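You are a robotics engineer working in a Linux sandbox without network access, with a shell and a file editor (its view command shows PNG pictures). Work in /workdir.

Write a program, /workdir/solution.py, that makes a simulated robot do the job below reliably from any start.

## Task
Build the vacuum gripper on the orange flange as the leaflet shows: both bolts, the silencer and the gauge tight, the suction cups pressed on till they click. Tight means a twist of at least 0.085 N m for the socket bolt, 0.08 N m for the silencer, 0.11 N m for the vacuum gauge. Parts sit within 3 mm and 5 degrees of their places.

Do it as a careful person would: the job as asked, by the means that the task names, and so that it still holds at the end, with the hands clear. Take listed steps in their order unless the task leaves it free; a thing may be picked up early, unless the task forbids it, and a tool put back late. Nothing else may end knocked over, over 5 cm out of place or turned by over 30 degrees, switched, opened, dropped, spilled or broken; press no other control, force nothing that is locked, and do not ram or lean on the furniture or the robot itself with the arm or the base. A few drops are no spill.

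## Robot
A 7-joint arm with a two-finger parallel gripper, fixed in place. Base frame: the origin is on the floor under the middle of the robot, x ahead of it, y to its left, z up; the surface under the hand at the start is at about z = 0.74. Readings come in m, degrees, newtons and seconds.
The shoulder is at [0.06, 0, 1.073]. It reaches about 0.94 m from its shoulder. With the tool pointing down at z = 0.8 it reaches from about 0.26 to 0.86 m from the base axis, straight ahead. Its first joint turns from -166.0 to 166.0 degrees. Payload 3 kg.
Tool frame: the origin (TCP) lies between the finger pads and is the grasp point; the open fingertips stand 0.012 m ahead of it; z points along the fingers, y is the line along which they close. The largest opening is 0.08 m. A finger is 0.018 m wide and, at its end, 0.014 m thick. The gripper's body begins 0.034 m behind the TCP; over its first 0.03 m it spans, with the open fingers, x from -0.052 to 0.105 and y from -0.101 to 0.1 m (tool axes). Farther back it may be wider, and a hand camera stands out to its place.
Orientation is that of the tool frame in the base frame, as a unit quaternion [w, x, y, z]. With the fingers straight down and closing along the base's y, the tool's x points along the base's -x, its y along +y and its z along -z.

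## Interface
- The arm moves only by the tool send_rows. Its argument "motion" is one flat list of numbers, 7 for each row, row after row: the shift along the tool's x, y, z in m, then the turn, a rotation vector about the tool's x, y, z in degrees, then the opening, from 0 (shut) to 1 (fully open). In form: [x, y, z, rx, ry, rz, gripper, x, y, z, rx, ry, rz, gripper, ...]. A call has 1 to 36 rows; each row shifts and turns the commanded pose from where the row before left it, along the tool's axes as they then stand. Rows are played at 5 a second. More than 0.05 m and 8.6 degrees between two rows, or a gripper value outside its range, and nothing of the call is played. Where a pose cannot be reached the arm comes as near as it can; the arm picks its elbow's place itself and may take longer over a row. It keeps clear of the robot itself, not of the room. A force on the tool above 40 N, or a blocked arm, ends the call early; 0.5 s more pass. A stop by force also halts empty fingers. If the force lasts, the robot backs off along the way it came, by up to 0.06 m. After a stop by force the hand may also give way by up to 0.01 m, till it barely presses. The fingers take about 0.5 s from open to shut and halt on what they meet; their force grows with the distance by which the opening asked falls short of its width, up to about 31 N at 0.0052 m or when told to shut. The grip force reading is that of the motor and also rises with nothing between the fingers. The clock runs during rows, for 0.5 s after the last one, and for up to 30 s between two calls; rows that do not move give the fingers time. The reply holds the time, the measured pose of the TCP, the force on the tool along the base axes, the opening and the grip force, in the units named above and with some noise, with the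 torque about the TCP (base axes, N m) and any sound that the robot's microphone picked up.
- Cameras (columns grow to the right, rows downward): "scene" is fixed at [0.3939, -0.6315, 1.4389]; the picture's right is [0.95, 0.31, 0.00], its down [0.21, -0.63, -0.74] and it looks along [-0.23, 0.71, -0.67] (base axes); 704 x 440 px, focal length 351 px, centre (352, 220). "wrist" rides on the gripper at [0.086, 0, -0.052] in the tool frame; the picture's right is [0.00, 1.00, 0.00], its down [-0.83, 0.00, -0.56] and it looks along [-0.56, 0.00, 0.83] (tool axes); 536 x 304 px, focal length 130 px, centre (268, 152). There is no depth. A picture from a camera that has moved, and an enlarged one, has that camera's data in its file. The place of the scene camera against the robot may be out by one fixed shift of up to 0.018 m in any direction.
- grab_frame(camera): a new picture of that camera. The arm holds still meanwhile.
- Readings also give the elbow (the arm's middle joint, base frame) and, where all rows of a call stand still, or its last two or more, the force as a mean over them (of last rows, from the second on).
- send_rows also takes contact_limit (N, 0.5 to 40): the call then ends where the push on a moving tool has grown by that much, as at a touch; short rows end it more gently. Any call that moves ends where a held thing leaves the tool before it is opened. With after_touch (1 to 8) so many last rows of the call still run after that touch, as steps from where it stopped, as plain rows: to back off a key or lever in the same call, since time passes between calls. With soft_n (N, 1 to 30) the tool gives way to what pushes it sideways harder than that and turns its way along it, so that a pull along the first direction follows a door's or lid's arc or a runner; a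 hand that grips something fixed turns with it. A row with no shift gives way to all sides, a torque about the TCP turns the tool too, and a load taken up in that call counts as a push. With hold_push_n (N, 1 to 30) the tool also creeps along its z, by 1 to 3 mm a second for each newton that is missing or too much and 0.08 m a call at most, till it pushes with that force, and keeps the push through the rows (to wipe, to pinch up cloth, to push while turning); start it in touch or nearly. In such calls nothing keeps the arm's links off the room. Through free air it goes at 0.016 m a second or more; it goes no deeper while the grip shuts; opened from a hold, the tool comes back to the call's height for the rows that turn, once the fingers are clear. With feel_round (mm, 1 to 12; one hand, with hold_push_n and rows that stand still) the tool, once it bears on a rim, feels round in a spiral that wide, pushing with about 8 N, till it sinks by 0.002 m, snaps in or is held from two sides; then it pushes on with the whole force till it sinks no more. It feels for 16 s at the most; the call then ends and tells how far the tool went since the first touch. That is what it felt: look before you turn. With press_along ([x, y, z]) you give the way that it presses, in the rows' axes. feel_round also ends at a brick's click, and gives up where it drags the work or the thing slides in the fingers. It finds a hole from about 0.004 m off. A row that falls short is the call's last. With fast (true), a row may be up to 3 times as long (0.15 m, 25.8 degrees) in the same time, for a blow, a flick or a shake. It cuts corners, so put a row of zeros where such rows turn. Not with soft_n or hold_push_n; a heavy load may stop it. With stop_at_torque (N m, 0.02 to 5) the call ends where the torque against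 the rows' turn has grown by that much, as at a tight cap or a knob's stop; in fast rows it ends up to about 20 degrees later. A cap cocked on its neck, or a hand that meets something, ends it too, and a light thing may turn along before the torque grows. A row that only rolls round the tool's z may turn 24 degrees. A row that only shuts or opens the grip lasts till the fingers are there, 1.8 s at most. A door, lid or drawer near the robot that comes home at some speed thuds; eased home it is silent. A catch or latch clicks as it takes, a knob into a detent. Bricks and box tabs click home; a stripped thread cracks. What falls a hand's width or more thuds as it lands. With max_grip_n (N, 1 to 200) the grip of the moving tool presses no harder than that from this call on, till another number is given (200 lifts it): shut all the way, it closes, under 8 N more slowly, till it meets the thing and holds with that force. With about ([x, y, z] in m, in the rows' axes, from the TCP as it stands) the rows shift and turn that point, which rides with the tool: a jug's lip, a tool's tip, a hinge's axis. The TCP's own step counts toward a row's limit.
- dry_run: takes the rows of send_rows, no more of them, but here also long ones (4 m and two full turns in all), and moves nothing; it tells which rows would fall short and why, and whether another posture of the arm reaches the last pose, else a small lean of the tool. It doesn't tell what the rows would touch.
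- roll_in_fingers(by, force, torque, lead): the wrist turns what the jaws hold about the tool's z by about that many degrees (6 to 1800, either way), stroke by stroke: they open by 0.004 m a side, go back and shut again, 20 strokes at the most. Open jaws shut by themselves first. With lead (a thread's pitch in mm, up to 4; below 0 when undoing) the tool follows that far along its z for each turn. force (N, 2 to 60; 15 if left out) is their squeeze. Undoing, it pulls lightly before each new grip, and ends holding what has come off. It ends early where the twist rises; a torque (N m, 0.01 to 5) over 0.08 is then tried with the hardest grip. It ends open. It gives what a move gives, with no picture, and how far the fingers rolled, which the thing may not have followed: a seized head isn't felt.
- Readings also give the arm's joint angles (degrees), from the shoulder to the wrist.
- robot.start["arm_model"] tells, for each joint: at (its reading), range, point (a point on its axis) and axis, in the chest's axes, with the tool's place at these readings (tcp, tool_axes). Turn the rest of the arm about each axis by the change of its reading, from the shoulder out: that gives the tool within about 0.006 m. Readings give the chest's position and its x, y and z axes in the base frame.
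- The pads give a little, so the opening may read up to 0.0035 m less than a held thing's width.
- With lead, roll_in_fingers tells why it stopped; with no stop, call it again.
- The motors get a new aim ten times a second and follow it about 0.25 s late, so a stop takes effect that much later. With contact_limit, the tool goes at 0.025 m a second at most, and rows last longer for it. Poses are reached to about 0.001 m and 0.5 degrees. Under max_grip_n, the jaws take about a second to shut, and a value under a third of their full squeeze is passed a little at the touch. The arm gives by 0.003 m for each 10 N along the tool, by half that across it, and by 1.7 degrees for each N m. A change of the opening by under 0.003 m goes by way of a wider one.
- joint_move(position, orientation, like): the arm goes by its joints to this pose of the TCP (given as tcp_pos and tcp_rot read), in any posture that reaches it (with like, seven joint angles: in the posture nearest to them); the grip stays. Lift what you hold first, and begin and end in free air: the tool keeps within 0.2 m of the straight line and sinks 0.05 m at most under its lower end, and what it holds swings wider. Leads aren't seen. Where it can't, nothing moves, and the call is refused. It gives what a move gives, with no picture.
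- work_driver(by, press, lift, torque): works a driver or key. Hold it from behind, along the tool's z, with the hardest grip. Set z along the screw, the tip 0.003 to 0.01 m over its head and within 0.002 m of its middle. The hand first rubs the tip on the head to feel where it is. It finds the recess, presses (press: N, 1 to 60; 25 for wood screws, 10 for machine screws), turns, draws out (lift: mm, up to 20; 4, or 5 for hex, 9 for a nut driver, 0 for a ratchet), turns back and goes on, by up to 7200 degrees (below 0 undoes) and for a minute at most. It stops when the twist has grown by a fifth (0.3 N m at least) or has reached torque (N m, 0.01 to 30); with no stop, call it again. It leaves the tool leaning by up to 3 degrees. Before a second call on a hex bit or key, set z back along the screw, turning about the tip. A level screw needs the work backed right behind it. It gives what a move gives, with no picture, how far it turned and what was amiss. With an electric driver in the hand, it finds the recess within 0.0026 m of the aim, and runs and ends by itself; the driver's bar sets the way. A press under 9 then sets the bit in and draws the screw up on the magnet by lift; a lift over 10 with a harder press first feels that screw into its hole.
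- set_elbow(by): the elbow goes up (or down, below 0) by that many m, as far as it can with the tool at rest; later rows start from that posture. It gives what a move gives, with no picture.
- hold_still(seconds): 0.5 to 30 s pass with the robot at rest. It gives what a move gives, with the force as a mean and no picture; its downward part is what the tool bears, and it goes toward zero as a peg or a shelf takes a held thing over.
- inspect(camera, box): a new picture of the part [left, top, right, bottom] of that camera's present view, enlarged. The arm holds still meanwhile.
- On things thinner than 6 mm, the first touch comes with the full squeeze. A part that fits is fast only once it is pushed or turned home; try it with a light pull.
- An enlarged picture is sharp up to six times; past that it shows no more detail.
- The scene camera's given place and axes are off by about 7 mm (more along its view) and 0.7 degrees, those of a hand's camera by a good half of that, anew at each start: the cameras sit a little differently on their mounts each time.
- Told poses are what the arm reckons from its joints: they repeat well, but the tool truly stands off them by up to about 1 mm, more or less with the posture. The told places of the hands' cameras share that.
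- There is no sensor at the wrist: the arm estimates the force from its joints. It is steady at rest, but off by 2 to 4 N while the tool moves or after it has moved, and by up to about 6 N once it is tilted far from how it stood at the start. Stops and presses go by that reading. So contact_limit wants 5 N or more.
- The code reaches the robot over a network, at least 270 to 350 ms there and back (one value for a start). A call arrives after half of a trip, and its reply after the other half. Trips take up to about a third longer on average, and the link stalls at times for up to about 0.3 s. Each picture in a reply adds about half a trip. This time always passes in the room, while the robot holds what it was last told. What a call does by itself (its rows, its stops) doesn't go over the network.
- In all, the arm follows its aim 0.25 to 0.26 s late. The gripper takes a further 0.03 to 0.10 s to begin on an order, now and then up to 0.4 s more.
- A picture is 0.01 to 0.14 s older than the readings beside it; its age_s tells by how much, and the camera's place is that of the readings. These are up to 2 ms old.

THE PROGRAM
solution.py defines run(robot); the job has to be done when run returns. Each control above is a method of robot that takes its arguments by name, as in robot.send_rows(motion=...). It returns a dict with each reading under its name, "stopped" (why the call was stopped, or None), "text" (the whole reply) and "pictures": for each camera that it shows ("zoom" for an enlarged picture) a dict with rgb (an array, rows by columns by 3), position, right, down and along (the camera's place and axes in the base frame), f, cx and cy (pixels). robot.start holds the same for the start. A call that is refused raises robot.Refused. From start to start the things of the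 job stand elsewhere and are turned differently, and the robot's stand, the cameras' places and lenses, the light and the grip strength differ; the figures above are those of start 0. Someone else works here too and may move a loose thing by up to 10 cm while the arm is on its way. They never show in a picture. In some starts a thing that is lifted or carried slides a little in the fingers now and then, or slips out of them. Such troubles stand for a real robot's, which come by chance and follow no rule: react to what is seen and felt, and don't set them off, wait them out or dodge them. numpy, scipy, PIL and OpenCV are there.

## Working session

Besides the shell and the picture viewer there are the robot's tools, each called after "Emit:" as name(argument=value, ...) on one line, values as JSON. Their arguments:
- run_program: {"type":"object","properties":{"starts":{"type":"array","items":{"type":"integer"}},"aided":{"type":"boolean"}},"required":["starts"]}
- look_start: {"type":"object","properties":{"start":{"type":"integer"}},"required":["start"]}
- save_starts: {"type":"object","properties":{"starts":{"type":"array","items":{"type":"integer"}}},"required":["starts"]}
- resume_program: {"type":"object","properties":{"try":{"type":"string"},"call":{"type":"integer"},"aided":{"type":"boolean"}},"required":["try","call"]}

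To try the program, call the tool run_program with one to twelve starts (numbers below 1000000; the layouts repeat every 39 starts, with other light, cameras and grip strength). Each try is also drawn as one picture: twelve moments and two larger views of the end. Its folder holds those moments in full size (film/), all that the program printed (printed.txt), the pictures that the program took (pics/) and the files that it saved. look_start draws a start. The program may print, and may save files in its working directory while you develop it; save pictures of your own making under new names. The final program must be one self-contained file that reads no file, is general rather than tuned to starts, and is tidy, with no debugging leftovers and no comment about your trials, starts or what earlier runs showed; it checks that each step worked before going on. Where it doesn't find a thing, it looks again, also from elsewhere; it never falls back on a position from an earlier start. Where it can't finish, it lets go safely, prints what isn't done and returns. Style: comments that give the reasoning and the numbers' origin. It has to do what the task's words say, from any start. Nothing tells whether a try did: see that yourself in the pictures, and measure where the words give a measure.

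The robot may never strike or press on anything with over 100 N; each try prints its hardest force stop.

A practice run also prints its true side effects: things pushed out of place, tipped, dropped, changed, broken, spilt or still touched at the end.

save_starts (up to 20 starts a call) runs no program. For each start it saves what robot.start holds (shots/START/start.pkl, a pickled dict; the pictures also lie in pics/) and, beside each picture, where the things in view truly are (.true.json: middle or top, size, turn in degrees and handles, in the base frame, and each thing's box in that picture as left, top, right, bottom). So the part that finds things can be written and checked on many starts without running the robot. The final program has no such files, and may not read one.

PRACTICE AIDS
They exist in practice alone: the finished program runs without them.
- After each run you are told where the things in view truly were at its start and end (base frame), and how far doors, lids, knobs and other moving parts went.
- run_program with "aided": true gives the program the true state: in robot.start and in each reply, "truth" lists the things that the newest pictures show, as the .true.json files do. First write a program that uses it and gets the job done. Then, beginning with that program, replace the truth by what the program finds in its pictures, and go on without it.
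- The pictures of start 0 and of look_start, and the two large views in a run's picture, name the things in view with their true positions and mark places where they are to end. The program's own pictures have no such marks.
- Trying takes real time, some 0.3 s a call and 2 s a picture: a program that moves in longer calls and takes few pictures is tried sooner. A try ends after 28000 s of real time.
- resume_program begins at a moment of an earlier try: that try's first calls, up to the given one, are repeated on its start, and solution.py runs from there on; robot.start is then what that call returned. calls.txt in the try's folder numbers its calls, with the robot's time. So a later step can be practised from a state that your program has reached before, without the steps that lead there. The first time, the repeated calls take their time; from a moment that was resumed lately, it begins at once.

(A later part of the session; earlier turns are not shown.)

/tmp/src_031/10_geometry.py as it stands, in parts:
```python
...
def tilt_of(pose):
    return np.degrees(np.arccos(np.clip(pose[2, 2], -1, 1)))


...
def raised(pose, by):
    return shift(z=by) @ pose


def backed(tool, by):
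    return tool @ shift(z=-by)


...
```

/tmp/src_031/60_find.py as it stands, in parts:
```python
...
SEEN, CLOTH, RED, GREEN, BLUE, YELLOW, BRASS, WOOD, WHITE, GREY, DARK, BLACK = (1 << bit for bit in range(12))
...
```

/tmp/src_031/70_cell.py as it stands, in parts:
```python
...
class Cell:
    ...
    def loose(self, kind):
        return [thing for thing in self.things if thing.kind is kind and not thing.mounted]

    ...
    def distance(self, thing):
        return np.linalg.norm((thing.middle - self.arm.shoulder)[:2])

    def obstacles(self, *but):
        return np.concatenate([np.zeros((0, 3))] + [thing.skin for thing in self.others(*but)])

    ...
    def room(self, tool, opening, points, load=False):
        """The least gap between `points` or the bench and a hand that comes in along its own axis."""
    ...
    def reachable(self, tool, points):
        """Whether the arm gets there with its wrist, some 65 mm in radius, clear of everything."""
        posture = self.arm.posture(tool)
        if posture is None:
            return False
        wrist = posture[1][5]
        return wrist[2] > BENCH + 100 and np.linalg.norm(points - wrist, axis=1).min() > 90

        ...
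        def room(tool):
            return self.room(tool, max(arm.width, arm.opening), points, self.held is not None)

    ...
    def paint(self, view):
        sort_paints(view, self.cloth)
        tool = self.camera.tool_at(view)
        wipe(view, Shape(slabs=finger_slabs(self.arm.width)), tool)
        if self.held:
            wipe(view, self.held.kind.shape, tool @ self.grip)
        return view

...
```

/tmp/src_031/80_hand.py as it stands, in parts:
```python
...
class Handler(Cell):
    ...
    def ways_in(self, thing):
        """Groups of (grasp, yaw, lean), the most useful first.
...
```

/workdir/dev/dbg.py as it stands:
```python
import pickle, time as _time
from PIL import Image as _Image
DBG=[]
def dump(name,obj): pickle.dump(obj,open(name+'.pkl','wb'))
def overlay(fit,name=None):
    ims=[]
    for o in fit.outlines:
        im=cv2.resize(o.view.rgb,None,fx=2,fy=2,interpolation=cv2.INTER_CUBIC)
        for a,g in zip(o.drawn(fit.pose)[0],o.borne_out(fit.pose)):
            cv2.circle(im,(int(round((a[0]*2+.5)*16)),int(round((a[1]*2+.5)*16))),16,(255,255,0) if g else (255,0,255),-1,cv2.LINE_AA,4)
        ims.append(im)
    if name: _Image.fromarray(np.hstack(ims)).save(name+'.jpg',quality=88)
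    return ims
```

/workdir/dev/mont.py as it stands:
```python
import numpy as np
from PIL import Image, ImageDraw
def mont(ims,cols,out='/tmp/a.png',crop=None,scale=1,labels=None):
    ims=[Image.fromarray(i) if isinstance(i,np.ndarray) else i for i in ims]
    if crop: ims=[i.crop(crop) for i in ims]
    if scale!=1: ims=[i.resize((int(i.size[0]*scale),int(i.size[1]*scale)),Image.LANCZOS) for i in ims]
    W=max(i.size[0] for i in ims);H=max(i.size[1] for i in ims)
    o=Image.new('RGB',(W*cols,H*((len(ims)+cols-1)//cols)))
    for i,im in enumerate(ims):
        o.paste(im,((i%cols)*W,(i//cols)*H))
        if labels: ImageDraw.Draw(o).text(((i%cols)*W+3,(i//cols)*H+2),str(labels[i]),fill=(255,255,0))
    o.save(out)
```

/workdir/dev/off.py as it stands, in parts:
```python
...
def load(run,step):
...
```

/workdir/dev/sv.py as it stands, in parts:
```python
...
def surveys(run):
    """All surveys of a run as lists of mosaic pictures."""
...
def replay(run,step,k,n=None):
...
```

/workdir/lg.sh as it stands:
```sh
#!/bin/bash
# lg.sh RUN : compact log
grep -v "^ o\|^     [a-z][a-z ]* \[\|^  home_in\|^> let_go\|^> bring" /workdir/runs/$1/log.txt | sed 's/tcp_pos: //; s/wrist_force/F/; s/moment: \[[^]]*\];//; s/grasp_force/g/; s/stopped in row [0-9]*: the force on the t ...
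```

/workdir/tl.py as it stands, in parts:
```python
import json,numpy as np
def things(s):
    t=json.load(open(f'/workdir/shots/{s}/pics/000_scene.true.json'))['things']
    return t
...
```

View /tmp/b.png

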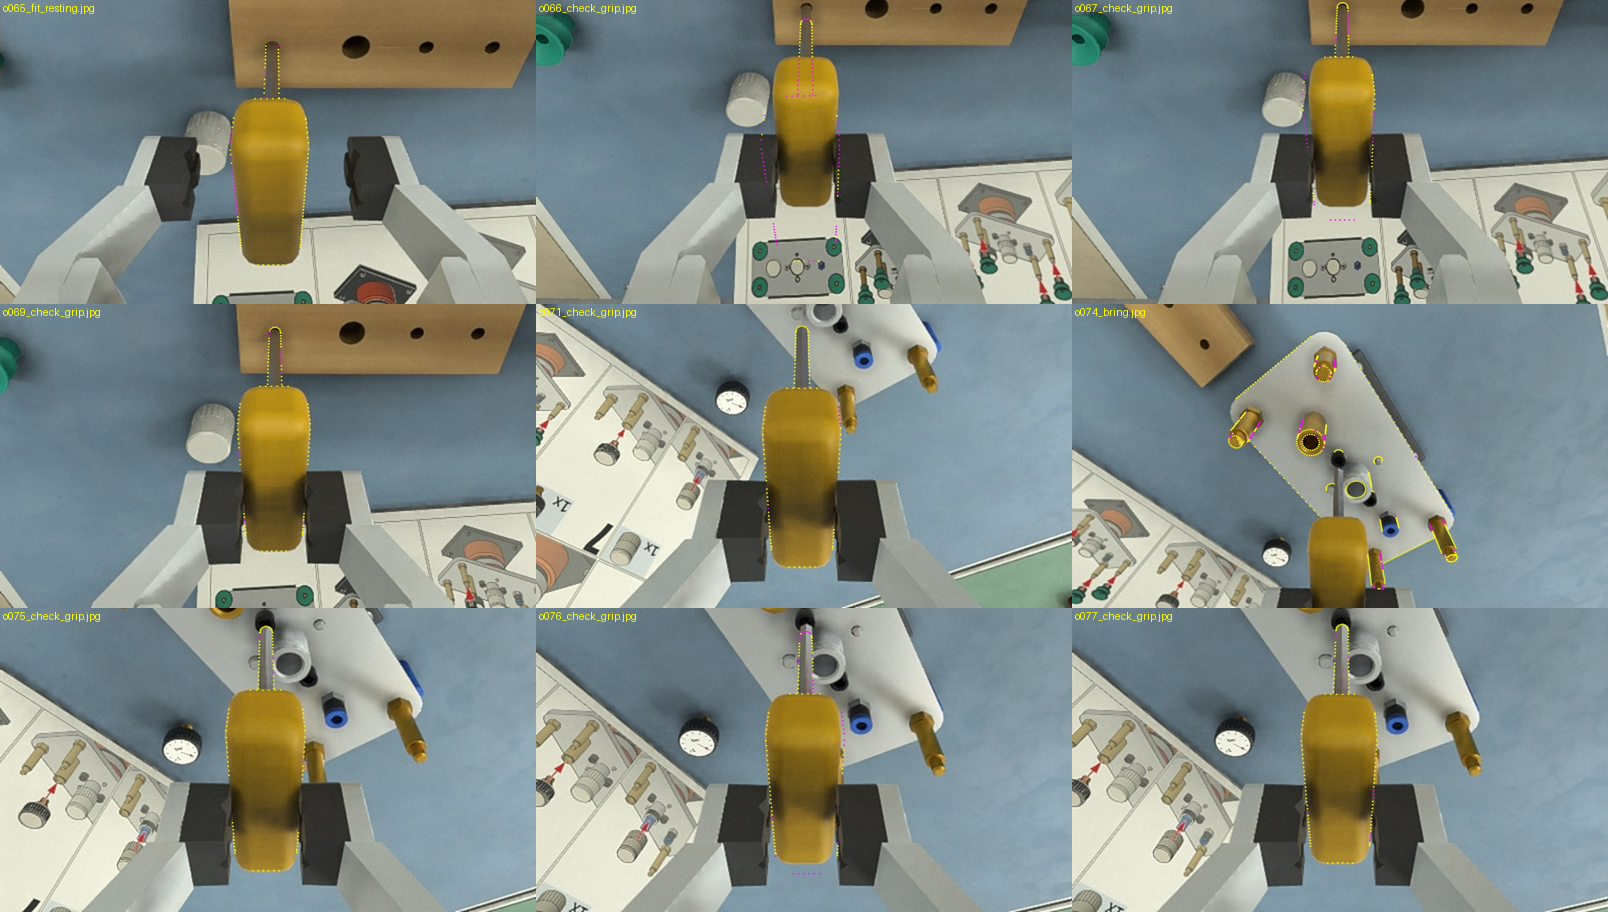

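View /tmp/a.png

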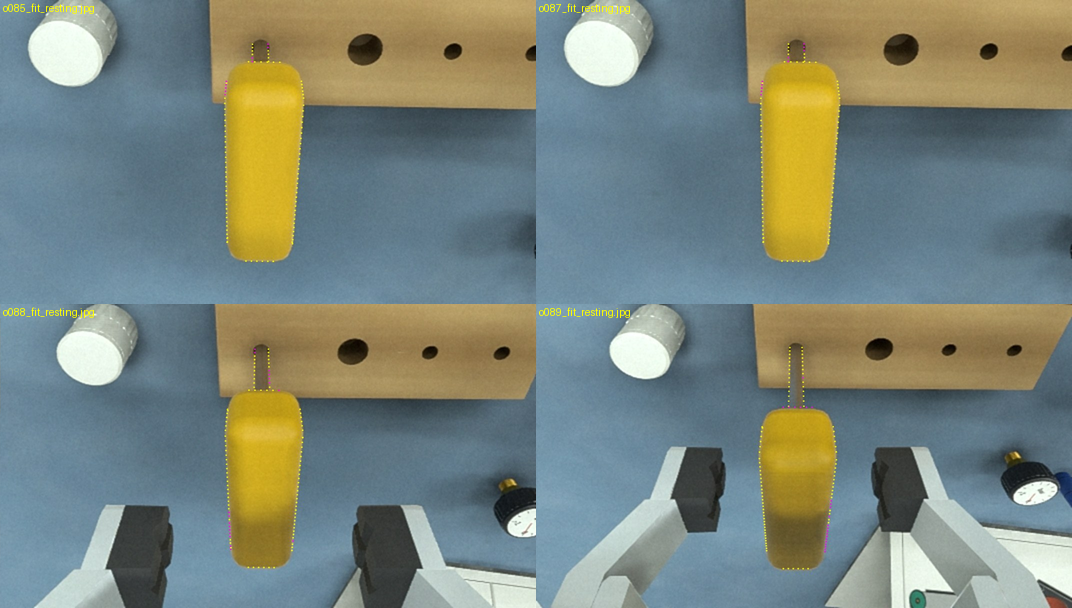

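```bash
cd /workdir; cat src/60_find.py; cat src/50_fit.py
```

```text
# ---------------------------------------------------------------- finding the things

SEEN, CLOTH, RED, GREEN, BLUE, YELLOW, BRASS, WOOD, WHITE, GREY, DARK, BLACK = (1 << bit for bit in range(12))
ANY_PAINT = (1 << 12) - 1


def spot_flange(view):
    """How well, and about where, a picture shows something orange with blue bench all round it."""
    ground = grid(span(-400, 1000, 4), span(-1000, 1000, 4), [BENCH + 22])[:, :, 0]
    pixels = view.project(ground)
    _, red, blue = np.moveaxis(view.sample(tints(view), pixels), -1, 0)
    orange = view.shows(pixels) & (red > 0.5) & (red < 1.3) & (blue < -0.15)
    bench = view.shows(pixels) & (blue - red > 0.08) & (blue > -0.02)
    radius = np.linalg.norm(grid(span(-120, 120, 4), span(-120, 120, 4)), axis=-1)

    def share(mask, within):
        return cv2.filter2D(mask.astype(np.float32), -1, (within / within.sum()).astype(np.float32))

    score = np.minimum(share(orange, radius < 42), 0.15) * share(bench, (radius > 70) & (radius < 115)) ** 3
    score = ndimage.gaussian_filter(score, 3)
    return score.max(), ground[np.unravel_index(score.argmax(), score.shape)]


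def tints(view):
    """Logarithms of brightness, of red against green and of blue against green."""
    red, green, blue = np.moveaxis(np.log(view.smooth + 8), -1, 0)
    return np.dstack([green, red - green, blue - green])


def sort_paints(view, cloth):
    """Mark each pixel with its paints. They are told against the bench's blue, which cancels the light.

    The bounds lie about midway between the values that the paints take in pictures.
    """
    tint = tints(view)
    bare = np.abs(tint[..., 1:] - cloth[1:]).max(-1) < 0.08
    light, red, blue = np.moveaxis(tint - (np.median(tint[bare], 0) if bare.mean() > 0.02 else cloth), -1, 0)
    neutral = (np.abs(red - 0.15) < 0.1) & (np.abs(blue + 0.13) < 0.12)
    dull = (np.abs(red) < 0.35) & (np.abs(blue) < 0.25)
    warm = (red > 0.22) & (red < 0.6)
    view.paints = (SEEN + CLOTH * ((np.abs(red + 0.02) < 0.09) & (np.abs(blue - 0.03) < 0.1) & (light > -0.75))
                   + RED * (red > 0.9) + GREEN * ((red < -0.4) & (blue < 0.0)) + BLUE * ((red < -0.15) & (blue > 0.28))
                   + YELLOW * (warm & (blue < -1.0)) + BRASS * (warm & (blue < -0.55))
                   + WOOD * (warm & (blue < -0.28) & (blue > -0.75))
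                   + WHITE * (neutral & (light > 0.15)) + GREY * (neutral & (light > -0.7))
                   + DARK * (dull & (light < -0.35)) + BLACK * (dull & (light < -0.7))).astype(np.uint16)


def paints_at(view, points):
    """The paints that a picture shows at these points; 0 where it tells nothing."""
    pixels = view.project(points)
    shown = view.shows(pixels, 0)
    column, row = np.moveaxis(np.rint(pixels * shown[..., None]).astype(int), -1, 0)
    return view.paints[row, column] * shown


def wipe(view, shape, pose, paints=ANY_PAINT):
    """Take the pixels that a known thing explains out of the search for others."""
    cover = np.zeros(view.paints.shape, np.uint8)
    for piece in shape.pieces(6.0):
        points = place(pose, piece)
        points = points[(points - view.pose[:3, 3]) @ view.pose[:3, 2] > 5]
        if len(points):
            cv2.fillConvexPoly(cover, cv2.convexHull(np.rint(view.project(points)).astype(np.int32)), 1)
    cover = cv2.dilate(cover, np.ones((5, 5), np.uint8)) > 0
    view.paints[cover & (view.paints & paints > 0)] = 0


class Kind:
    """A kind of thing.

    patches: (paint, points) that tell it in pictures; the first is the one that is looked for.
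    paints:  all that it shows.
    tilts:   the angles of its axis from upright at which it can rest on the bench.
    spin:    after how many degrees about its axis it looks the same again; 0 if it is round.
    marks:   points on rings or ribs near its bottom, where its outline does not tell the ends apart.
    """

    def __init__(self, name, shape, patches, paints, tilts=(0,), spin=0, marks=None):
        self.name, self.shape, self.patches, self.paints = name, shape, patches, paints
        self.spin, self.marks = spin, marks
        self.skin = shape.skin(4.0 if shape.length < 100 else 10.0)
        self.middle = np.array([0, 0, shape.length / 2])
        self.rests = []
        for tilt in tilts:
            rest = turn(x=-tilt) @ shift(*-self.middle)
            self.rests.append(raised(rest, -place(rest, self.skin)[:, 2].min()))

    def likeness(self, poses, views):
        """For each pose, how far the pictures show the patches in their paints (0 to 1)."""
        poses, product = np.array(poses), 1.0
        for paint, points in self.patches:
            world = points @ poses[:, :3, :3].transpose(0, 2, 1) + poses[:, None, :3, 3]
            seen = np.concatenate([paints_at(view, world) for view in views], 1)
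            # A patch that is hidden in nearly all pictures counts as half missing.
            doubt = 0.2 * len(points)
            product = product * ((seen & paint > 0).sum(1) + doubt / 2) / ((seen > 0).sum(1) + doubt)
        return product ** (1 / len(self.patches))


class Thing:
    def __init__(self, kind, pose, mounted=False):
        self.kind, self.pose, self.mounted = kind, pose, mounted
        self.perched = False  # loose, but caught on the way to its seat

    @property
    def middle(self):
        return place(self.pose, self.kind.middle)

    @property
    def skin(self):
        return place(self.pose, self.kind.skin)

    @property
    def body(self):
        return self.kind.shape, self.pose


def lies(pose):
    return 20 < tilt_of(pose) < 160


def hoops(*levels, step=6.0):
    return np.concatenate([hoop(radius, z, step=step) for radius, z in levels])


METAL = WHITE | GREY | BLACK
flange_kind = Kind("flange", FLANGE, [], METAL | WOOD | BRASS)
leaflet_kind = Kind("leaflet", LEAFLET, [(GREY, dots(span(-208, 208, 26), [0], (5, 12, 60))),
                                         (CLOTH, np.r_[dots(span(-208, 208, 26), [-6], [-4]),
                                                       dots((-223, 223), [0], span(4, 40, 6))])], ANY_PAINT, [34], 360)
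key_kind = Kind("hex key", KEY, [(YELLOW, dots((-6, 6), span(-25, 25, 7), (81, 93)))], YELLOW | BRASS | GREY | BLACK, spin=180)
block_kind = Kind("drilled block", BLOCK, [(WOOD, dots(span(-64, 64, 16), (-20, -10, 10, 20), (3, 21)))],
                  WOOD | BRASS | BLACK, spin=180)
board_kind = Kind("peg board", BOARD, [(WOOD, dots(span(-91, 91, 13), (-18, -8, 8, 18), [6]))], WOOD | METAL, spin=180)
stand_kind = Kind("gauge stand", STAND, [(WOOD, hoops((9, 10), (17, 10))), (CLOTH, hoops((30, 5)))], WOOD | BRASS | BLACK)
plate_kind = Kind("gripper plate", PLATE,
                  [(GREY, dots(span(-78, 78, 13), (-37, -14, 14, 37), [7])), (BRASS, hoop(5, 20, *PORT_PLACE, 3)),
                   (BRASS, np.concatenate([dots([x], [y], span(12, 42, 6)) for x, y in STEM_PLACES]))],
                  METAL | BRASS | WOOD | BLUE, spin=360)
disc_kind = Kind("adapter disc", DISC, [(RED, hoops((12.5, 14), (26, 14), (26, 2)))], RED | BLACK)
cup_kind = Kind("suction cup", CUP, [(GREEN, hoops((5, 2), (5, 7), (11, 15.6), (8, 22), (13.5, 25)))], GREEN | BLACK, (0, 180, 79, 67))
# A dial that stands on edge is in shade and looks grey; where it faces away, the brass stub shows instead.
gauge_kind = Kind("vacuum gauge", GAUGE, [(METAL | DARK, hoops((5, 27), (10, 27), (13, 17), (13, 22))),
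                                          (DARK, hoops((14.2, 18), (14.2, 25))),
                                          (GREY | BRASS, hoops((6, 27), (10.5, 27), (3, 2), (3, 6), (3, 10)))],
                  METAL | BRASS | WOOD, (0, 180, 90, 55))
silencer_kind = Kind("silencer", SILENCER, [(GREY, hoops((5, 27), (11, 26), (11.5, 14), (11.5, 2)))], METAL, (0, 180, 90),
                     marks=hoops(*[(13.05, z) for z in span(5, 9.5, 1)], step=0.5))
cartridge_kind = Kind("ejector cartridge", CARTRIDGE, [(BLUE, hoops(*[(4, z) for z in span(2, 34, 5)]))], BLUE | BLACK, (0, 180, 90),
                      marks=hoops(*[(6, ring + z) for ring in (5, 15) for z in span(-1, 1, 0.25)], step=1))
bolt_kind = Kind("socket bolt", BOLT, [(BLACK, hoops(*[(1.2, z) for z in span(2, 24, 4)], (3.2, 27), (3.2, 31)))], BLACK, (0, 180, 86))

# Large things come first, since they explain pixels that look like the small ones.
INVENTORY = ((block_kind, 1), (board_kind, 1), (plate_kind, 1), (disc_kind, 1), (stand_kind, 1), (cup_kind, 4),
             (gauge_kind, 1), (silencer_kind, 1), (cartridge_kind, 1), (bolt_kind, 2))


def floor_at(points, things):
    """The height of what would bear a part at these places: the bench, or a flat thing on it."""
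    floor = np.full(points.shape[:-1], BENCH)
    for thing in things:
        local = place(invert(thing.pose), points)[..., :2]
        for low, high in thing.kind.shape.slabs if thing.kind not in (key_kind, leaflet_kind) else ():
            over = ((local > low[:2]) & (local < high[:2])).all(-1)
            floor[over] = np.maximum(floor[over], thing.pose[2, 3] + high[2])
    return floor


def sweep(kind, rest, spot, views, reach, spin=360):
    """The likest pose of a thing that rests near `spot`, and its likeness."""
    size = np.ptp(place(rest, kind.skin)[:, :2], axis=0).max() / 2
    turning = kind.spin or 0 < tilt_of(rest) < 179
    swing = spin / 2 if turning else 0
    while True:
        step = reach / 4
        twist = np.degrees(step / size)
        offsets = dots(span(-reach, reach, step), span(-reach, reach, step), [0])
        poses = np.array([spot @ turn(z=angle) for angle in (span(-swing, swing, twist) if swing else [0])])
        poses = np.repeat(poses[None], len(offsets), 0)
        poses[..., :3, 3] += offsets[:, None]
        poses = poses.reshape(-1, 4, 4)
        scores = kind.likeness(poses @ rest, views)
        # Of poses that score alike, the middle one is the best guess.
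        best = poses[scores >= scores.max() - 0.005]
        spot = best[np.linalg.norm(best[:, :3, 3] - best[:, :3, 3].mean(0), axis=1).argmin()]
        if step < 1.2:
            return spot @ rest, scores.max()
        reach, swing = 1.4 * step, 1.4 * twist * bool(swing)


def settle(kind, pose, views, things, reaches=(2.5, 1.5, 1.0, 0.7)):
    """Fit a resting thing by its edges: it may shift and turn on the bench, but hardly rise."""
    level = invert(pose) @ shift(*place(pose, kind.middle))
    turning = kind.spin or 1 < tilt_of(pose) < 179
    near = [thing.body for thing in things if np.linalg.norm(thing.middle - pose[:3, 3]) < 200]
    return Fit(kind.shape, pose, views, (4, 4, 1.5, 0, 0, 5 * bool(turning)), near, reaches, level)


class Search:
    """Finds things on the bench in a set of painted views, round those that are known."""

    STEP = 3.0

    def __init__(self, views, bench, known):
        self.views, self.things = views, []
        # The bench is 1.3 m wide and 0.7 m deep, with the flange near its middle.
        self.ground = place(bench, grid(span(-600, 700, self.STEP), span(-400, 450, self.STEP), [-50])[:, :, 0])
        cloth = sum(paints_at(view, self.ground) & CLOTH > 0 for view in views) > 0
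        patches, _ = ndimage.label(ndimage.binary_opening(cloth, iterations=3))
        largest = np.argwhere(patches == np.bincount(patches.ravel())[1:].argmax() + 1)
        area = cv2.fillConvexPoly(np.zeros(cloth.shape, np.uint8), cv2.convexHull(largest[:, ::-1].astype(np.int32)), 1)
        self.area = ndimage.binary_erosion(area, iterations=3)
        for thing in known:
            self.add(thing)

    def add(self, thing):
        self.things.append(thing)
        for view in self.views:
            wipe(view, *thing.body, thing.kind.paints)

    def spots(self, kind, count):
        """Places where all views agree on the kind's paint."""
        paint, points = kind.patches[0]
        floor = self.ground.copy()
        floor[..., 2] = floor_at(floor, self.things)
        votes = 0
        for rest in kind.rests:
            seen = np.array([paints_at(view, floor + UP * place(rest, points)[:, 2].mean()) for view in self.views])
            votes = np.maximum(votes, ((seen & paint > 0).sum(0) / ((seen > 0).sum(0) + 0.5)) ** 2)
        size = np.linalg.norm(points[:, :2], axis=1).mean() / self.STEP
        votes = ndimage.gaussian_filter(votes * self.area, max(0.7, 0.7 * size))
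        peaks = (votes == ndimage.maximum_filter(votes, int(size) + 5)) & (votes > 0.15 * votes.max())
        return floor[peaks][np.argsort(-votes[peaks])[:count]]

    def find(self, kind, count):
        """Add up to `count` things of a kind. Returns how many were found."""
        guesses, found = [], 0
        for spot in self.spots(kind, count + 3):
            reach = 40 if kind.spin else 12
            for rest in kind.rests:
                pose, likeness = sweep(kind, rest, shift(*spot), self.views, reach)
                if likeness > 0.45:
                    if kind is block_kind:
                        pose = search(kind.shape, pose, self.views, 10)
                    fit = settle(kind, pose, self.views, self.things)
                    # Where two ways of standing look alike, upright is the likelier.
                    merit = likeness * (0.3 + fit.support) * (1.0 if tilt_of(rest) < 1 else 0.9)
                    guesses.append((merit, Thing(kind, fit.pose)))
        for merit, thing in sorted(guesses, key=lambda guess: -guess[0]):
            if found < count and merit > 0.55 and kind.likeness([thing.pose], self.views)[0] > 0.45 and all(
                    np.linalg.norm(thing.middle - other.middle) > 10 for other in self.things):
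                thing.merit = merit
                self.add(thing)
                found += 1
        return found

    def find_key(self, block, held):
        """Settle which end of the block is the key's, and add the key if it stands there."""
        ways = block.pose, block.pose @ turn(z=180)
        poses = [pose for way in ways for pose in spun(way @ KEY_SEAT, 90, 2)]
        scores = key_kind.likeness(poses, self.views)
        if scores.max() > 0.4 and not held:
            block.pose = ways[2 * scores.argmax() // len(poses)]
            # The hole's play lets it lean by up to 6 degrees.
            self.add(Thing(key_kind, hunt(KEY, poses[scores.argmax()], self.views, (0.5, 0.5, 0, 4, 4, 15), others=[block.body])))
        else:
            block.pose = max(ways, key=lambda way: settle(block_kind, way, self.views, [], (0.7, 0.7)).support)


# ---------------------------------------------------------------- fitting shapes to pictures

RAY_STEPS = np.r_[np.arange(1, 10, 1.0), np.arange(10, 110, 2.0)]
HAND_STEPS = np.arange(60, 125, 4.0)  # the hand stands this far from its camera


def in_sight(points, eye, bodies):
    """Which points none of the (shape, pose) bodies hides from `eye`."""
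    rays = eye - points
    lengths = np.linalg.norm(rays, axis=1, keepdims=True)
    steps = np.c_[np.minimum(RAY_STEPS, lengths), np.maximum(lengths - HAND_STEPS, 1)]
    path = points[:, None] + (rays / lengths)[:, None] * steps[..., None]
    hidden = np.zeros(len(points), bool)
    for shape, pose in bodies:
        hidden |= shape.contains(place(invert(pose), path)).any(1)
    return ~hidden


class Outline:
    """The edges of a shape that one picture should show, and where it does show them."""

    def __init__(self, shape, pose, view, others=()):
        self.view = view
        eye = view.pose[:3, 3]
        points, along = shape.edges(place(invert(pose), eye))
        world = place(pose, points)
        keep = in_sight(world, eye, [(shape, pose), *others, *getattr(view, "screens", ())])
        keep &= view.shows(view.project(world))
        self.points, self.along = points[keep], along[keep]
        self.scale = view.focal / np.linalg.norm(pose[:3, 3] - eye)  # pixels per mm

    def drawn(self, pose):
        """Pixels of the edge points and the edges' normals there."""
        pixels = self.view.project(place(pose, self.points))
        tangent = self.view.project(place(pose, self.points + 0.1 * self.along)) - pixels
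        tangent /= np.linalg.norm(tangent, axis=1, keepdims=True) + 1e-9
        return pixels, tangent[:, ::-1] * [-1, 1]

    def scores(self, poses, blur):
        """For each pose, how well edges of the right direction lie under the outline (0 to 1)."""
        if not len(self.points):
            return np.zeros(len(poses))
        image = cv2.GaussianBlur(self.view.smooth, (0, 0), max(0.3, blur * self.scale))
        dx, dy = (cv2.Sobel(image, cv2.CV_32F, *order) * (1 + blur * self.scale) / 8 for order in ((1, 0), (0, 1)))
        field = np.dstack([(dx * dx - dy * dy).sum(2), 2 * (dx * dy).sum(2)])  # the gradient, its angle doubled
        poses = np.array(poses)
        world = self.points @ poses[:, :3, :3].transpose(0, 2, 1) + poses[:, None, :3, 3]
        pixels = self.view.project(world)
        tx, ty = np.moveaxis(self.view.project(world + 0.1 * self.along @ poses[:, :3, :3].transpose(0, 2, 1)) - pixels, -1, 0)
        seen = self.view.sample(field, pixels)
        across = (seen[..., 0] * (ty * ty - tx * tx) - seen[..., 1] * 2 * tx * ty) / (tx * tx + ty * ty + 1e-12)
        strength = np.sqrt(np.maximum(across, 0)) * self.view.shows(pixels)
        return (strength / (strength + 8)).mean(1)

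    def match(self, pose, reach):
        """Look across each edge, up to `reach` mm, for the strongest step in colour."""
        pixels, self.normals = self.drawn(pose)
        if not len(pixels):
            self.found, self.weights = pixels, np.zeros(0)
            return
        reach = max(2.0, reach * self.scale)
        offsets = np.arange(-reach - 1, reach + 1.01, 0.5)
        across = pixels[:, None] + self.normals[:, None] * offsets[:, None]
        sideways = self.normals[:, None, ::-1] * [1, -1]
        profile = sum(self.view.sample(self.view.smooth, across + side * sideways) for side in (-1, 0, 1)) / 3
        slope = np.linalg.norm(profile[:, 2:] - profile[:, :-2], axis=2)
        before, middle, after, offsets = slope[:, :-2], slope[:, 1:-1], slope[:, 2:], offsets[2:-2]
        merit = middle * (middle >= before) * (middle > after) * np.exp(-(offsets / reach) ** 2)
        best = np.arange(len(pixels)), merit.argmax(1)
        bend = np.minimum(before[best] - 2 * middle[best] + after[best], -1e-6)
        offset = offsets[best[1]] + 0.25 * (before[best] - after[best]) / bend
        self.found = pixels + self.normals * offset[:, None]
        # Steps under 4 grey levels a pixel are grain; from 25 on they count in full.
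        self.weights = np.minimum(1, middle[best] / 25) * (middle[best] > 4) * (merit[best] > 0)

    def misses(self, pose, camera=None):
        return ((self.view.project(place(pose, self.points), camera) - self.found) * self.normals).sum(1)

    def borne_out(self, pose):
        """Which edge points have a picture edge within 0.3 mm (or a pixel)."""
        return (self.weights > 0) & (np.abs(self.misses(pose)) < max(1.0, 0.3 * self.scale))


def solve_robustly(misses, weights, spread, start, slack):
    """Gauss-Newton with Cauchy weights; `spread` is how far each value is expected from zero."""
    values, free = start.copy(), np.flatnonzero(spread)
    for _ in range(4):
        now = misses(values)
        effect = np.stack([(misses(values + 0.01 * np.eye(len(values))[i]) - now) / 0.01 for i in free], 1)
        # Neighbouring edge points err alike, so each counts as if it were 2 pixels uncertain.
        weight = weights / (1 + (now / slack) ** 2) / 2.0 ** 2
        prior = np.diag(1 / spread[free] ** 2)
        values[free] -= np.linalg.solve(effect.T * weight @ effect + prior,
                                        effect.T * weight @ now + prior @ values[free])
    return values


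class Fit:
    """A shape's pose fitted to pictures. `support` is the share of its edges that they bear out."""

    def __init__(self, shape, pose, views, spread, others=(), reaches=(1.5, 0.8, 0.5, 0.4), about=np.eye(4)):
        spread, values = np.array(spread, float), np.zeros(6)
        pivot, back = pose @ about, invert(about)
        for round_, reach in enumerate(reaches):
            if round_ in (0, 2):
                self.outlines = [Outline(shape, pose, view, others) for view in views]
            for outline in self.outlines:
                outline.match(pose, reach)
            values = solve_robustly(
                lambda six: np.concatenate([outline.misses(pivot @ nudge(six) @ back) for outline in self.outlines]),
                np.concatenate([outline.weights for outline in self.outlines]), spread, values, max(0.6, 1.5 * reach))
            pose = pivot @ nudge(values) @ back
        good = [outline.borne_out(pose) for outline in self.outlines]
        self.pose, self.change = pose, values
        self.support = sum(map(np.sum, good)) / max(sum(map(len, good)), 20)
        # A picture in which nearly all of it is hidden speaks neither for nor against.
        self.last_support = (good[-1].sum() + 5) / (len(good[-1]) + 10)


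def best_of(shape, poses, views, others=(), blur=0.4):
    """The pose, of many that are alike, under which the pictures show the most of a shape."""
    middle = poses[len(poses) // 2]
    scores = sum(Outline(shape, middle, view, others).scores(poses, blur) for view in views)
    return poses[int(np.argmax(scores))]


def shifted(pose, reach, step):
    """A pose moved about on the bench."""
    return [shift(x, y) @ pose for x in span(-reach, reach, step) for y in span(-reach, reach, step)]


def spun(pose, reach, step):
    return [pose @ turn(z=angle) for angle in span(-reach, reach, step)]


def search(shape, pose, views, reach, others=()):
    """Slide a shape over the bench, coarsely and then finely, to where it shows best."""
    step = max(0.7, reach / 20)
    pose = best_of(shape, shifted(pose, reach, step), views, others, blur=step / 2)
    return best_of(shape, shifted(pose, 1.5 * step, step / 2), views, others, blur=step / 4)


def hunt(shape, pose, views, spread, about=np.eye(4), others=()):
    """Search in six ways at once: a cloud of poses is drawn ever more tightly round its best ones."""
    dice, outlines = np.random.default_rng(0), [Outline(shape, pose, view, others) for view in views]
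    pivot, back, best = pose @ about, invert(about), np.zeros((1, 6))
    for width, blur in ((1.0, 1.2), (0.4, 0.8), (0.2, 0.5), (0.1, 0.3)):
        cloud = best[dice.integers(len(best), size=2000)] + dice.normal(size=(2000, 6)) * spread * width
        poses = [pivot @ nudge(six) @ back for six in cloud]
        best = cloud[np.argsort(-sum(outline.scores(poses, blur) for outline in outlines))[:30]]
    return pivot @ nudge(best[0]) @ back


def pattern(marks, pose, view, others):
    """How much fine pattern a picture shows at these points on a round part's side; NaN if they are mostly hidden."""
    eye = place(invert(pose), view.pose[:3, 3])
    points = place(pose, marks[marks[:, :2] @ eye[:2] > 0.75 * np.hypot(*marks[0, :2]) * np.hypot(*eye[:2])])
    shown = in_sight(points, view.pose[:3, 3], [*others, *view.screens])
    if shown.mean() < 0.4:
        return np.nan
    light, scale = np.log(view.smooth.sum(2) + 20), view.focal / np.linalg.norm(eye)
    fine = cv2.GaussianBlur(light, (0, 0), 0.12 * scale) - cv2.GaussianBlur(light, (0, 0), 0.5 * scale)
    return np.abs(view.sample(fine, view.project(points[shown])[None])).mean()


def calibrate(views, flange):
    """The hand camera's correction and the flange's pose, from pictures of the flange all round.

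    Turning the wrist over a fixed thing shows where the camera sits against the hand's axis.
    Its height cannot be told from the flange's, so the flange is held at its known height.
    """
    outlines = []
    for view in views:
        guesses = [search(FLANGE, raised(flange, by), [view], 24) for by in (-7, 0, 7)]
        fit = max((Fit(FLANGE, guess, [view], (5, 5, 5, 1, 1, 3), reaches=(2.5, 1.5, 0.8, 0.5)) for guess in guesses),
                  key=lambda fit: fit.support)
        if fit.support > 0.6:
            outlines += fit.outlines
    if len(outlines) < len(views) - 1:
        raise Trouble("the flange does not show well enough to calibrate the hand camera")

    def misses(values):
        return np.concatenate([outline.misses(flange @ nudge(values[6:]), outline.view.told @ nudge(values[:6]))
                               for outline in outlines])

    values = np.zeros(12)
    weights = np.concatenate([outline.weights for outline in outlines])
    for slack in (30, 3, 0.8):
        values = solve_robustly(misses, weights, np.array([5, 5, 5, 1, 1, 1, 20, 20, 0, 0, 0, 5.0]), values, slack)
    return nudge(values[:6]), flange @ nudge(values[6:])
```

```bash
cd /workdir; cat dev/ed.py dev/off.py dev/sim.py dev/sv.py; ./lg.sh 031_start18 200 | grep -v "^     \[" | head -60
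```

```text
def sub(f,a,b,n=1):
    s=open(f).read(); assert s.count(a)>=1,(f,a); open(f,'w').write(s.replace(a,b) if n==0 else s.replace(a,b,n))
def between(f,a,b,new):
    s=open(f).read(); i=s.index(a); j=s.index(b,i) if b else len(s); open(f,'w').write(s[:i]+new+s[j:])
A,C,S,F,D,L,H,J=[f'/workdir/src/{n}.py' for n in('20_arm','30_camera','40_shapes','50_fit','60_find','70_cell','80_hand','90_job')]
import pickle,glob,sys,time
sys.path[:0]=['/workdir/dev','/workdir']
from mont import mont
exec(''.join(open(f).read() for f in sorted(glob.glob('/workdir/src/*.py')))+open('/workdir/dev/dbg.py').read())
np.set_printoptions(suppress=True,linewidth=200,precision=2)
def mk(d,corr=None):
    v=View.__new__(View); v.__dict__.update(d); v.smooth=cv2.GaussianBlur(v.rgb.astype(np.float32),(0,0),.7)
    if corr is not None: v.pose=v.told@corr
    return v
KINDS={k.name:k for k in list(globals().values()) if isinstance(k,Kind)}
def load(run,step):
    d=(glob.glob(f'/workdir/runs/{run}')+glob.glob(f'/workdir/runs/{run}*'))[0]; S=pickle.load(open(f'{d}/state{step:02d}.pkl','rb'))
    class R: start={**pickle.load(open('/workdir/shots/0/start.pkl','rb')),**S['model']}
    c=Job(R); c.camera.correction=S['corr']; c.arm.aim=c.arm.pose=S['aim']; c.arm.opening=c.arm.width=S['opening']; c.__dict__.update(S['d'])
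    for n,p,m,e in S['things']:
        t=Thing(KINDS[n],p,m); t.__dict__.update(e); c.things.append(t)
    c.flange=c.things[0]
    for k in('held','plate'): setattr(c,k,None if S[k] is None else c.things[S[k]])
    if S['grasp']: c.grasp=Grasp(0,0,0); c.grasp.__dict__.update(S['grasp'])
    if S['area'] is not None:
        c.search=Search.__new__(Search); c.search.ground=place(c.flange.pose, grid(span(-600, 700, 3.), span(-400, 450, 3.), [-50])[:, :, 0])
        sh=c.search.ground.shape[:2]; c.search.area=np.unpackbits(S['area'])[:sh[0]*sh[1]].reshape(sh)>0
    return c
exec(open('/workdir/dev/off.py').read())
def fake(c):
    """Replace motion by pose bookkeeping."""
    trail=[]; nm=lambda t:t.kind.name.split()[-1][:4]
    def pick(thing,plan):
        g,yaw,lean=plan; tool=g.tool(thing.pose,yaw,lean); c.arm.opening=c.arm.width=g.opening
        c.route(c.arm.aim,backed(tool,60))
        c.held,c.grip,c.grasp,c.lean=thing,invert(tool)@thing.pose,g,lean; c.first_grip=c.grip
        c.arm.aim=c.arm.pose=raised(tool,35); c.arm.opening=c.arm.width=g.width
        trail.append(f"{nm(thing)}"+(f"^{tilt_of(thing.pose):.0f}" if tilt_of(thing.pose)>5 else '')+(f"/{lean}" if lean else '')+'R'*g.rough)
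    def put_down():
        opening=max(c.grasp.opening,GRASPS[c.held.kind].opening); tool=c.plan_parking(opening); c.route(c.arm.aim,raised(tool,35))
        t=c.held; p=tool@c.grip; c.held=None; c.arm.aim=c.arm.pose=raised(tool,50)
        tl=tilt_of(p); rest=min(t.kind.rests,key=lambda r:abs(tilt_of(r)-tl)+(100 if 20<tl<160 and not lies(r) else 0))
        t.pose=shift(*place(p,t.kind.middle)[:2],BENCH)@turn(z=azimuth(p[:,2])-90)@rest
        trail.append(f'>{tl:.0f}')
    def slide(thing,plan,step):
        for t in [thing]+c.loose(block_kind)*(thing.kind is key_kind): t.pose=shift(*step)@t.pose
        trail.append(f'SLIDE {nm(thing)} {np.linalg.norm(step):.0f}/{plan[2]}')
    def insert(base,seat,entry,yaw,force):
        tool=holding(c.grip,base.pose@seat,yaw); c.route(c.arm.aim,raised(tool,entry+55)); c.arm.aim=c.arm.pose=tool
    def let_go(opening=None):
        t=c.held; t.pose=c.arm.pose@c.grip; c.held=None; return t
    def withdraw(by): c.arm.aim=c.arm.pose=raised(c.arm.aim,by)
    def tighten(x,y):
        c.take_key(); head=shift(x,y,BOLT_RESTING+BOLT.length)
        assert c.plan_placing(c.held,c.grip,raised(c.plate.pose@head,5),ALL_ROUND)
    def screw(kind,x,y,entry,resting,*a): c.mount(kind,c.plate,shift(x,y,resting),entry)
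    c.pick,c.put_down,c.slide,c.insert,c.let_go,c.withdraw,c.tighten_bolt,c.screw_on=pick,put_down,slide,insert,let_go,withdraw,tighten,screw
    c.confirm=c.check_grip=lambda *a:None
    c.key_home=None
    return trail
def whole(c,first=2):
    trail=fake(c); t0=time.time()
    for name,step,given in list(c.steps())[first:]:
        try: step(*given)
        except Trouble as e: trail.append(f'FAIL {name}: {e}'); break
    return ' '.join(trail)+f' {time.time()-t0:.0f}s'
if __name__=='__main__':
    for run in sys.argv[1:]: print(run,whole(load(run,2)),flush=True)
exec(open('/workdir/dev/shp.py').read())
def surveys(run):
    """All surveys of a run as lists of mosaic pictures."""
    d=f'/workdir/runs/{run}'
    zs=sorted(int(f.split('/')[-1].split('_')[0]) for f in glob.glob(d+'/pics/*_zoom.json'))
    cs=[int(l.split()[0]) for l in open(d+'/calls.txt') if 'inspect' in l]
    groups=[];i=0;last=-99
    while i<len(cs)-3:
        if cs[i+3]==cs[i]+3 and len({round(json.load(open(f'{d}/pics/{z:03d}_zoom.json'))['f']) for z in zs[i:i+4]})==1:
            if cs[i]-last>7: groups.append([])
            groups[-1].append(zs[i:i+4]); last=cs[i]+3; i+=4
        else: i+=1
    return d,groups
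def mosaic(d,ns,corr):
    j=json.load(open(f'{d}/pics/{ns[0]:03d}_zoom.json')); p={k:np.array(v) if isinstance(v,list) else v for k,v in j.items()}
    T=[np.array(Image.open(f'{d}/pics/{n:03d}_zoom.png').convert('RGB')) for n in ns]
    p['rgb']=np.vstack([np.hstack(T[:2]),np.hstack(T[2:])]); return View(p,corr)
def replay(run,step,k,n=None):
    c=load(run,step); d,G=surveys(run); views=[mosaic(d,ns,c.camera.correction) for ns in G[k][:n]]
    it=iter(views); c.arm.width=60
    c.travel=lambda tool:None; c.untwist=lambda:None
    def nxt():
        return next(it)
    c.camera.mosaic=nxt
    return c,views
==== 0 finding the flange t=0 call=0 [ 10. -22.   1. 139.   0.  62.  11.]
==== 1 looking over the bench t=23 call=15 [   6.   48.   45.   90.  -39.   58. -159.]
> survey t=23
==== 2 the adapter disc t=47 call=35 [ 29.  40.  20.  70. -13.  73.   3.]
> pick adapter disc t=47 call=35 [424. 478. 747.] tilt 0 yaw -87 lean 0 depth 6
  t=95.8 send_rows {'contact_limit': 12} 
  height adapter disc -0.47 want 0.0
==== 3 the gripper plate t=100 call=62 [38. 40.  4. 92. -3. 48. 76.]
> pick suction cup t=100 call=62 [655. 514. 753.] tilt 0 yaw -99 lean 0 depth -2
> put_down  t=126 call=74
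  t=133.8 send_rows {'contact_limit': 10} 
> pick silencer t=137 call=79 [800. 455. 754.] tilt 0 yaw 42 lean 30 depth 9
> put_down  t=176 call=96
  t=188.4 send_rows {'contact_limit': 10} STOP:touch
> make_room socket bolt t=192 call=101
> draw_nearer hex key drilled block socket bolt t=192 call=101
> slide hex key t=192 call=101 [-16. -19.   0.]
> pick hex key t=192 call=101 [771. 327. 793.] tilt 0 yaw -143 lean 0 depth 0 ROUGH
> survey t=244
> make_room socket bolt t=266 call=136
> draw_nearer hex key drilled block socket bolt t=266 call=136
> pick gripper plate t=266 call=136 [402. 730. 763.] tilt 0 yaw 15 lean 10 depth 6
  t=331.3 send_rows {'contact_limit': 14} 
  height gripper plate 13.99 want 14.0
==== 4 putting in bolt 1 t=336 call=159 [33. 44. 10. 79. -2. 65. 33.]
> pick socket bolt t=336 call=159 [745. 444. 755.] tilt 0 yaw -17 lean 10 depth 7
  t=384.1 send_rows {'contact_limit': 8} 
  height socket bolt -16.04 want -15.0
==== 5 putting in bolt 2 t=388 call=196 [ 22.  40.  25.  92. -33.  53. -73.]
> make_room socket bolt t=388 call=196
> draw_nearer hex key drilled block socket bolt t=388 call=196
!! TROUBLE the hand cannot get at the socket bolt ['attempt', 'set_bolt', 'mount', 'fetch']
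> recover  t=388 call=196
> survey t=425
> pick socket bolt t=442 call=219 [837. 399. 756.] tilt 0 yaw 17 lean 30 depth 9
> put_down  t=480 call=229
  t=491.9 send_rows {'contact_limit': 10} 
> pick socket bolt t=496 call=234 [407. 425. 756.] tilt 1 yaw -89 lean 0 depth 8
  t=538.0 send_rows {'contact_limit': 8} 
  height socket bolt -14.97 want -15.0
==== 6 tightening bolt 1 t=542 call=267 [38. 38.  7. 92. -6. 51. 83.]
> make_room hex key t=542 call=267
> draw_nearer hex key drilled block hex key t=542 call=267
!! TROUBLE the hand cannot get hold of the hex key ['work', 'attempt', 'tighten_bolt', 'take_key']
> recover  t=542 call=267
> survey t=549
> make_room hex key t=566 call=290
> draw_nearer hex key drilled block hex key t=566 call=290
!! TROUBLE the hand cannot get hold of the hex key ['work', 'attempt', 'tighten_bolt', 'take_key']
> recover  t=566 call=290
> survey t=583
> make_room hex key t=636 call=343
> draw_nearer hex key drilled block hex key t=636 call=343
!! TROUBLE the hand cannot get hold of the hex key ['work', 'attempt', 'tighten_bolt', 'take_key']
> recover  t=636 call=343
> survey t=664
> make_room hex key t=716 call=396
> draw_nearer hex key drilled block hex key t=716 call=396
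!! TROUBLE the hand cannot get hold of the hex key ['work', 'attempt', 'tighten_bolt', 'take_key']
> recover  t=716 call=396
```

```bash
cd /workdir; cat > /tmp/t.py <<'E'
exec(open('/workdir/dev/off.py').read())
c=load('031_start18',6)
k=c.loose(key_kind)[0]
print(tilt_of(k.pose),k.pose,c.distance(k))
for plans in c.ways_in(k):
    for g,y,l in plans:
        tool=g.tool(k.pose,y,l)
        pts=c.obstacles()
        print(y,l,c.room(tool,g.opening,pts),c.room(tool,g.width+2,k.skin),c.reachable(tool,pts),c.reachable(raised(backed(tool,60),30),pts))
    break
E
python3 /tmp/t.py; grep -l "left the tool\|not in the fingers\|does not show in" runs/*/log.txt | wc -l; for f in runs/02[5-9]*/log.txt runs/03*/log.txt; do n=$(grep -c "left the tool\|not in the fingers\|does not show in" $f); [ $n -gt 0 ] && echo $f $(grep "!! TROUBLE" $f | grep "not in the fingers\|does not show in\|left the tool" | grep -v recover | sed "s/.*TROUBLE the //; s/ is not in.*\[/ [/; s/ did not get.*\[/ [/" | tr '\n' ';' | cut -c1-300); done
```

```text
4.779745926507865 [[  0.6    0.8   -0.02 753.76]
 [ -0.8    0.6    0.08 308.06]
 [  0.08  -0.03   1.   745.41]
 [  0.     0.     0.     1.  ]] 759.6712561491968
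37.033387787650305 0 13.320443713963414 0.32044371396341376 True True
-142.9666122123497 0 13.320443713963414 0.32044371396341376 True True
11
runs/026_start1/log.txt vacuum gauge ['mount', 'fetch', 'pick', 'check_grip'];
runs/026_start12/log.txt socket bolt does not show in the fingers as it should ['mount', 'fetch', 'pick', 'check_grip'];suction cup ['mount', 'fetch', 'pick', 'check_grip'];
runs/026_start14/log.txt vacuum gauge ['mount', 'fetch', 'pick', 'check_grip'];
runs/027_start17/log.txt gripper plate does not show in the fingers as it should ['mount', 'insert', 'bring', 'check_grip'];arm ['mount', 'insert', 'bring', 'travel'];
runs/027_start4/log.txt gripper plate does not show in the fingers as it should ['mount', 'insert', 'bring', 'check_grip'];gripper plate does not show in the fingers as it should ['mount', 'insert', 'bring', 'check_grip'];
runs/027_start9/log.txt socket bolt does not show in the fingers as it should ['mount', 'fetch', 'pick', 'check_grip'];
runs/029_start20/log.txt arm ['mount', 'fetch', 'pick', 'withdraw'];
runs/029_start5/log.txt arm ['mount', 'insert', 'bring', 'travel'];
runs/031_start20/log.txt hex key ['attempt', 'tighten_bolt', 'take_key', 'check_grip'];
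runs/031_start25/log.txt arm ['mount', 'insert', 'bring', 'travel'];hex key ['tighten_bolt', 'take_key', 'pick', 'check_grip'];
runs/031_start31/log.txt arm ['mount', 'fetch', 'put_down', 'travel'];
```

View /workdir/runs/031_start20/film.png

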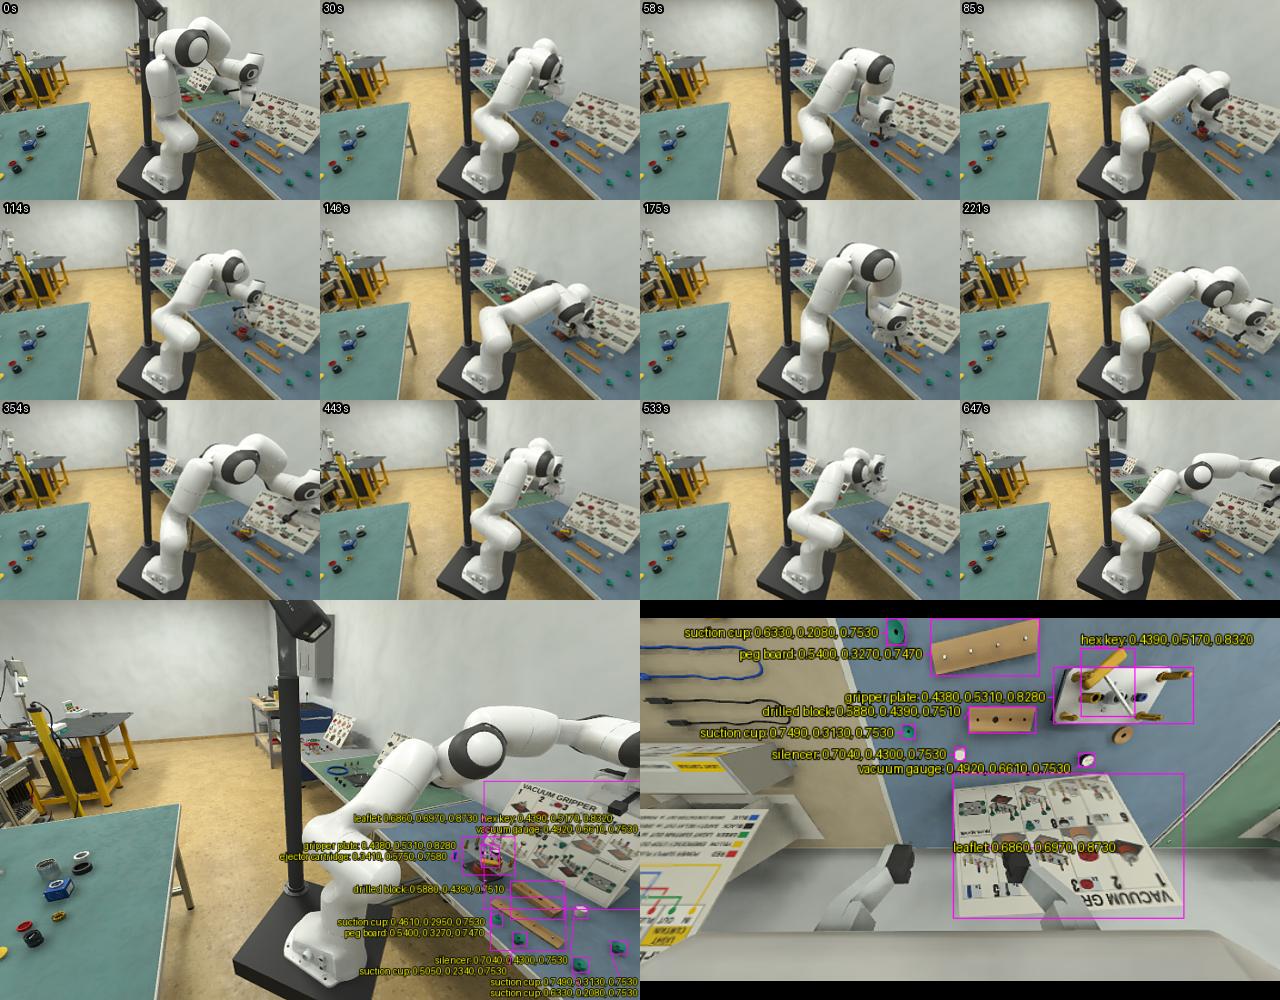

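```bash
cd /workdir; cat > /tmp/t.py <<'E'
exec(open('/workdir/dev/off.py').read())
exec(open('/workdir/dev/sv.py').read().split('\n',1)[1].join(['import json\nfrom PIL import Image\n','']))
d,G=surveys('031_start20'); print([len(g) for g in G])
c,views=replay('031_start20',6,2,4)
ims=[]
for v in views:
    c.paint(v); im=v.rgb.copy(); im[v.paints&YELLOW>0]=(255,0,255); ims.append(Image.fromarray(im).resize((804,456)))
mont(ims,2)
E
python3 /tmp/t.py
```

```text
[4, 44]Traceback (most recent call last):
  File "/tmp/t.py", line 4, in <module>
    c,views=replay('031_start20',6,2,4)
            ~~~~~~^^^^^^^^^^^^^^^^^^^^^
  File "<string>", line 20, in replay
IndexError: list index out of range
```

View /tmp/a.png

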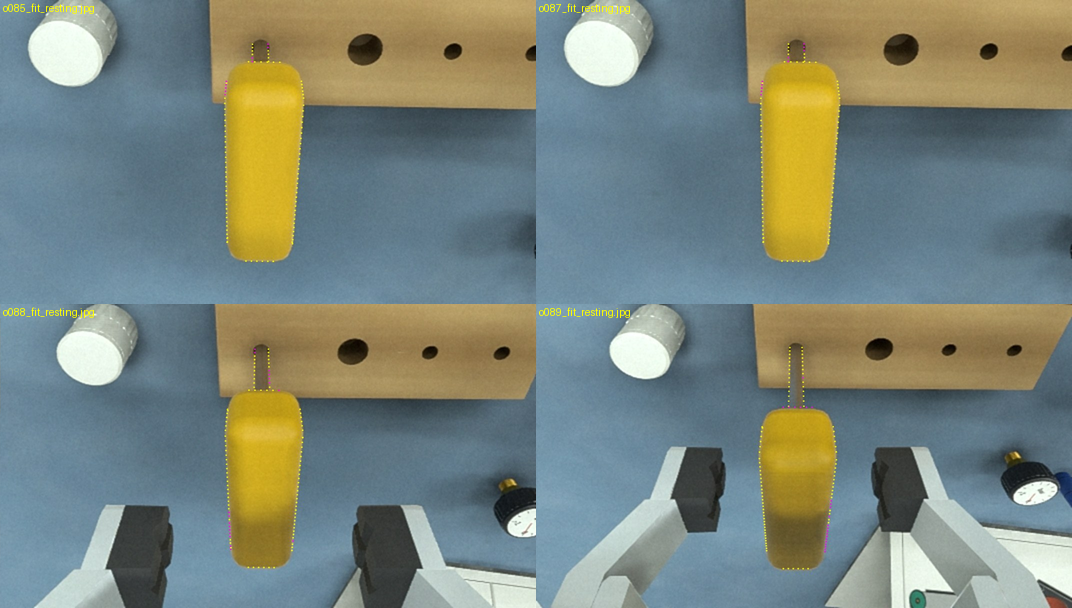

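```bash
cd /workdir; sed -i 's/6,2,4)/6,1,4)/' /tmp/t.py; python3 /tmp/t.py
```

```text
[4, 44]
```

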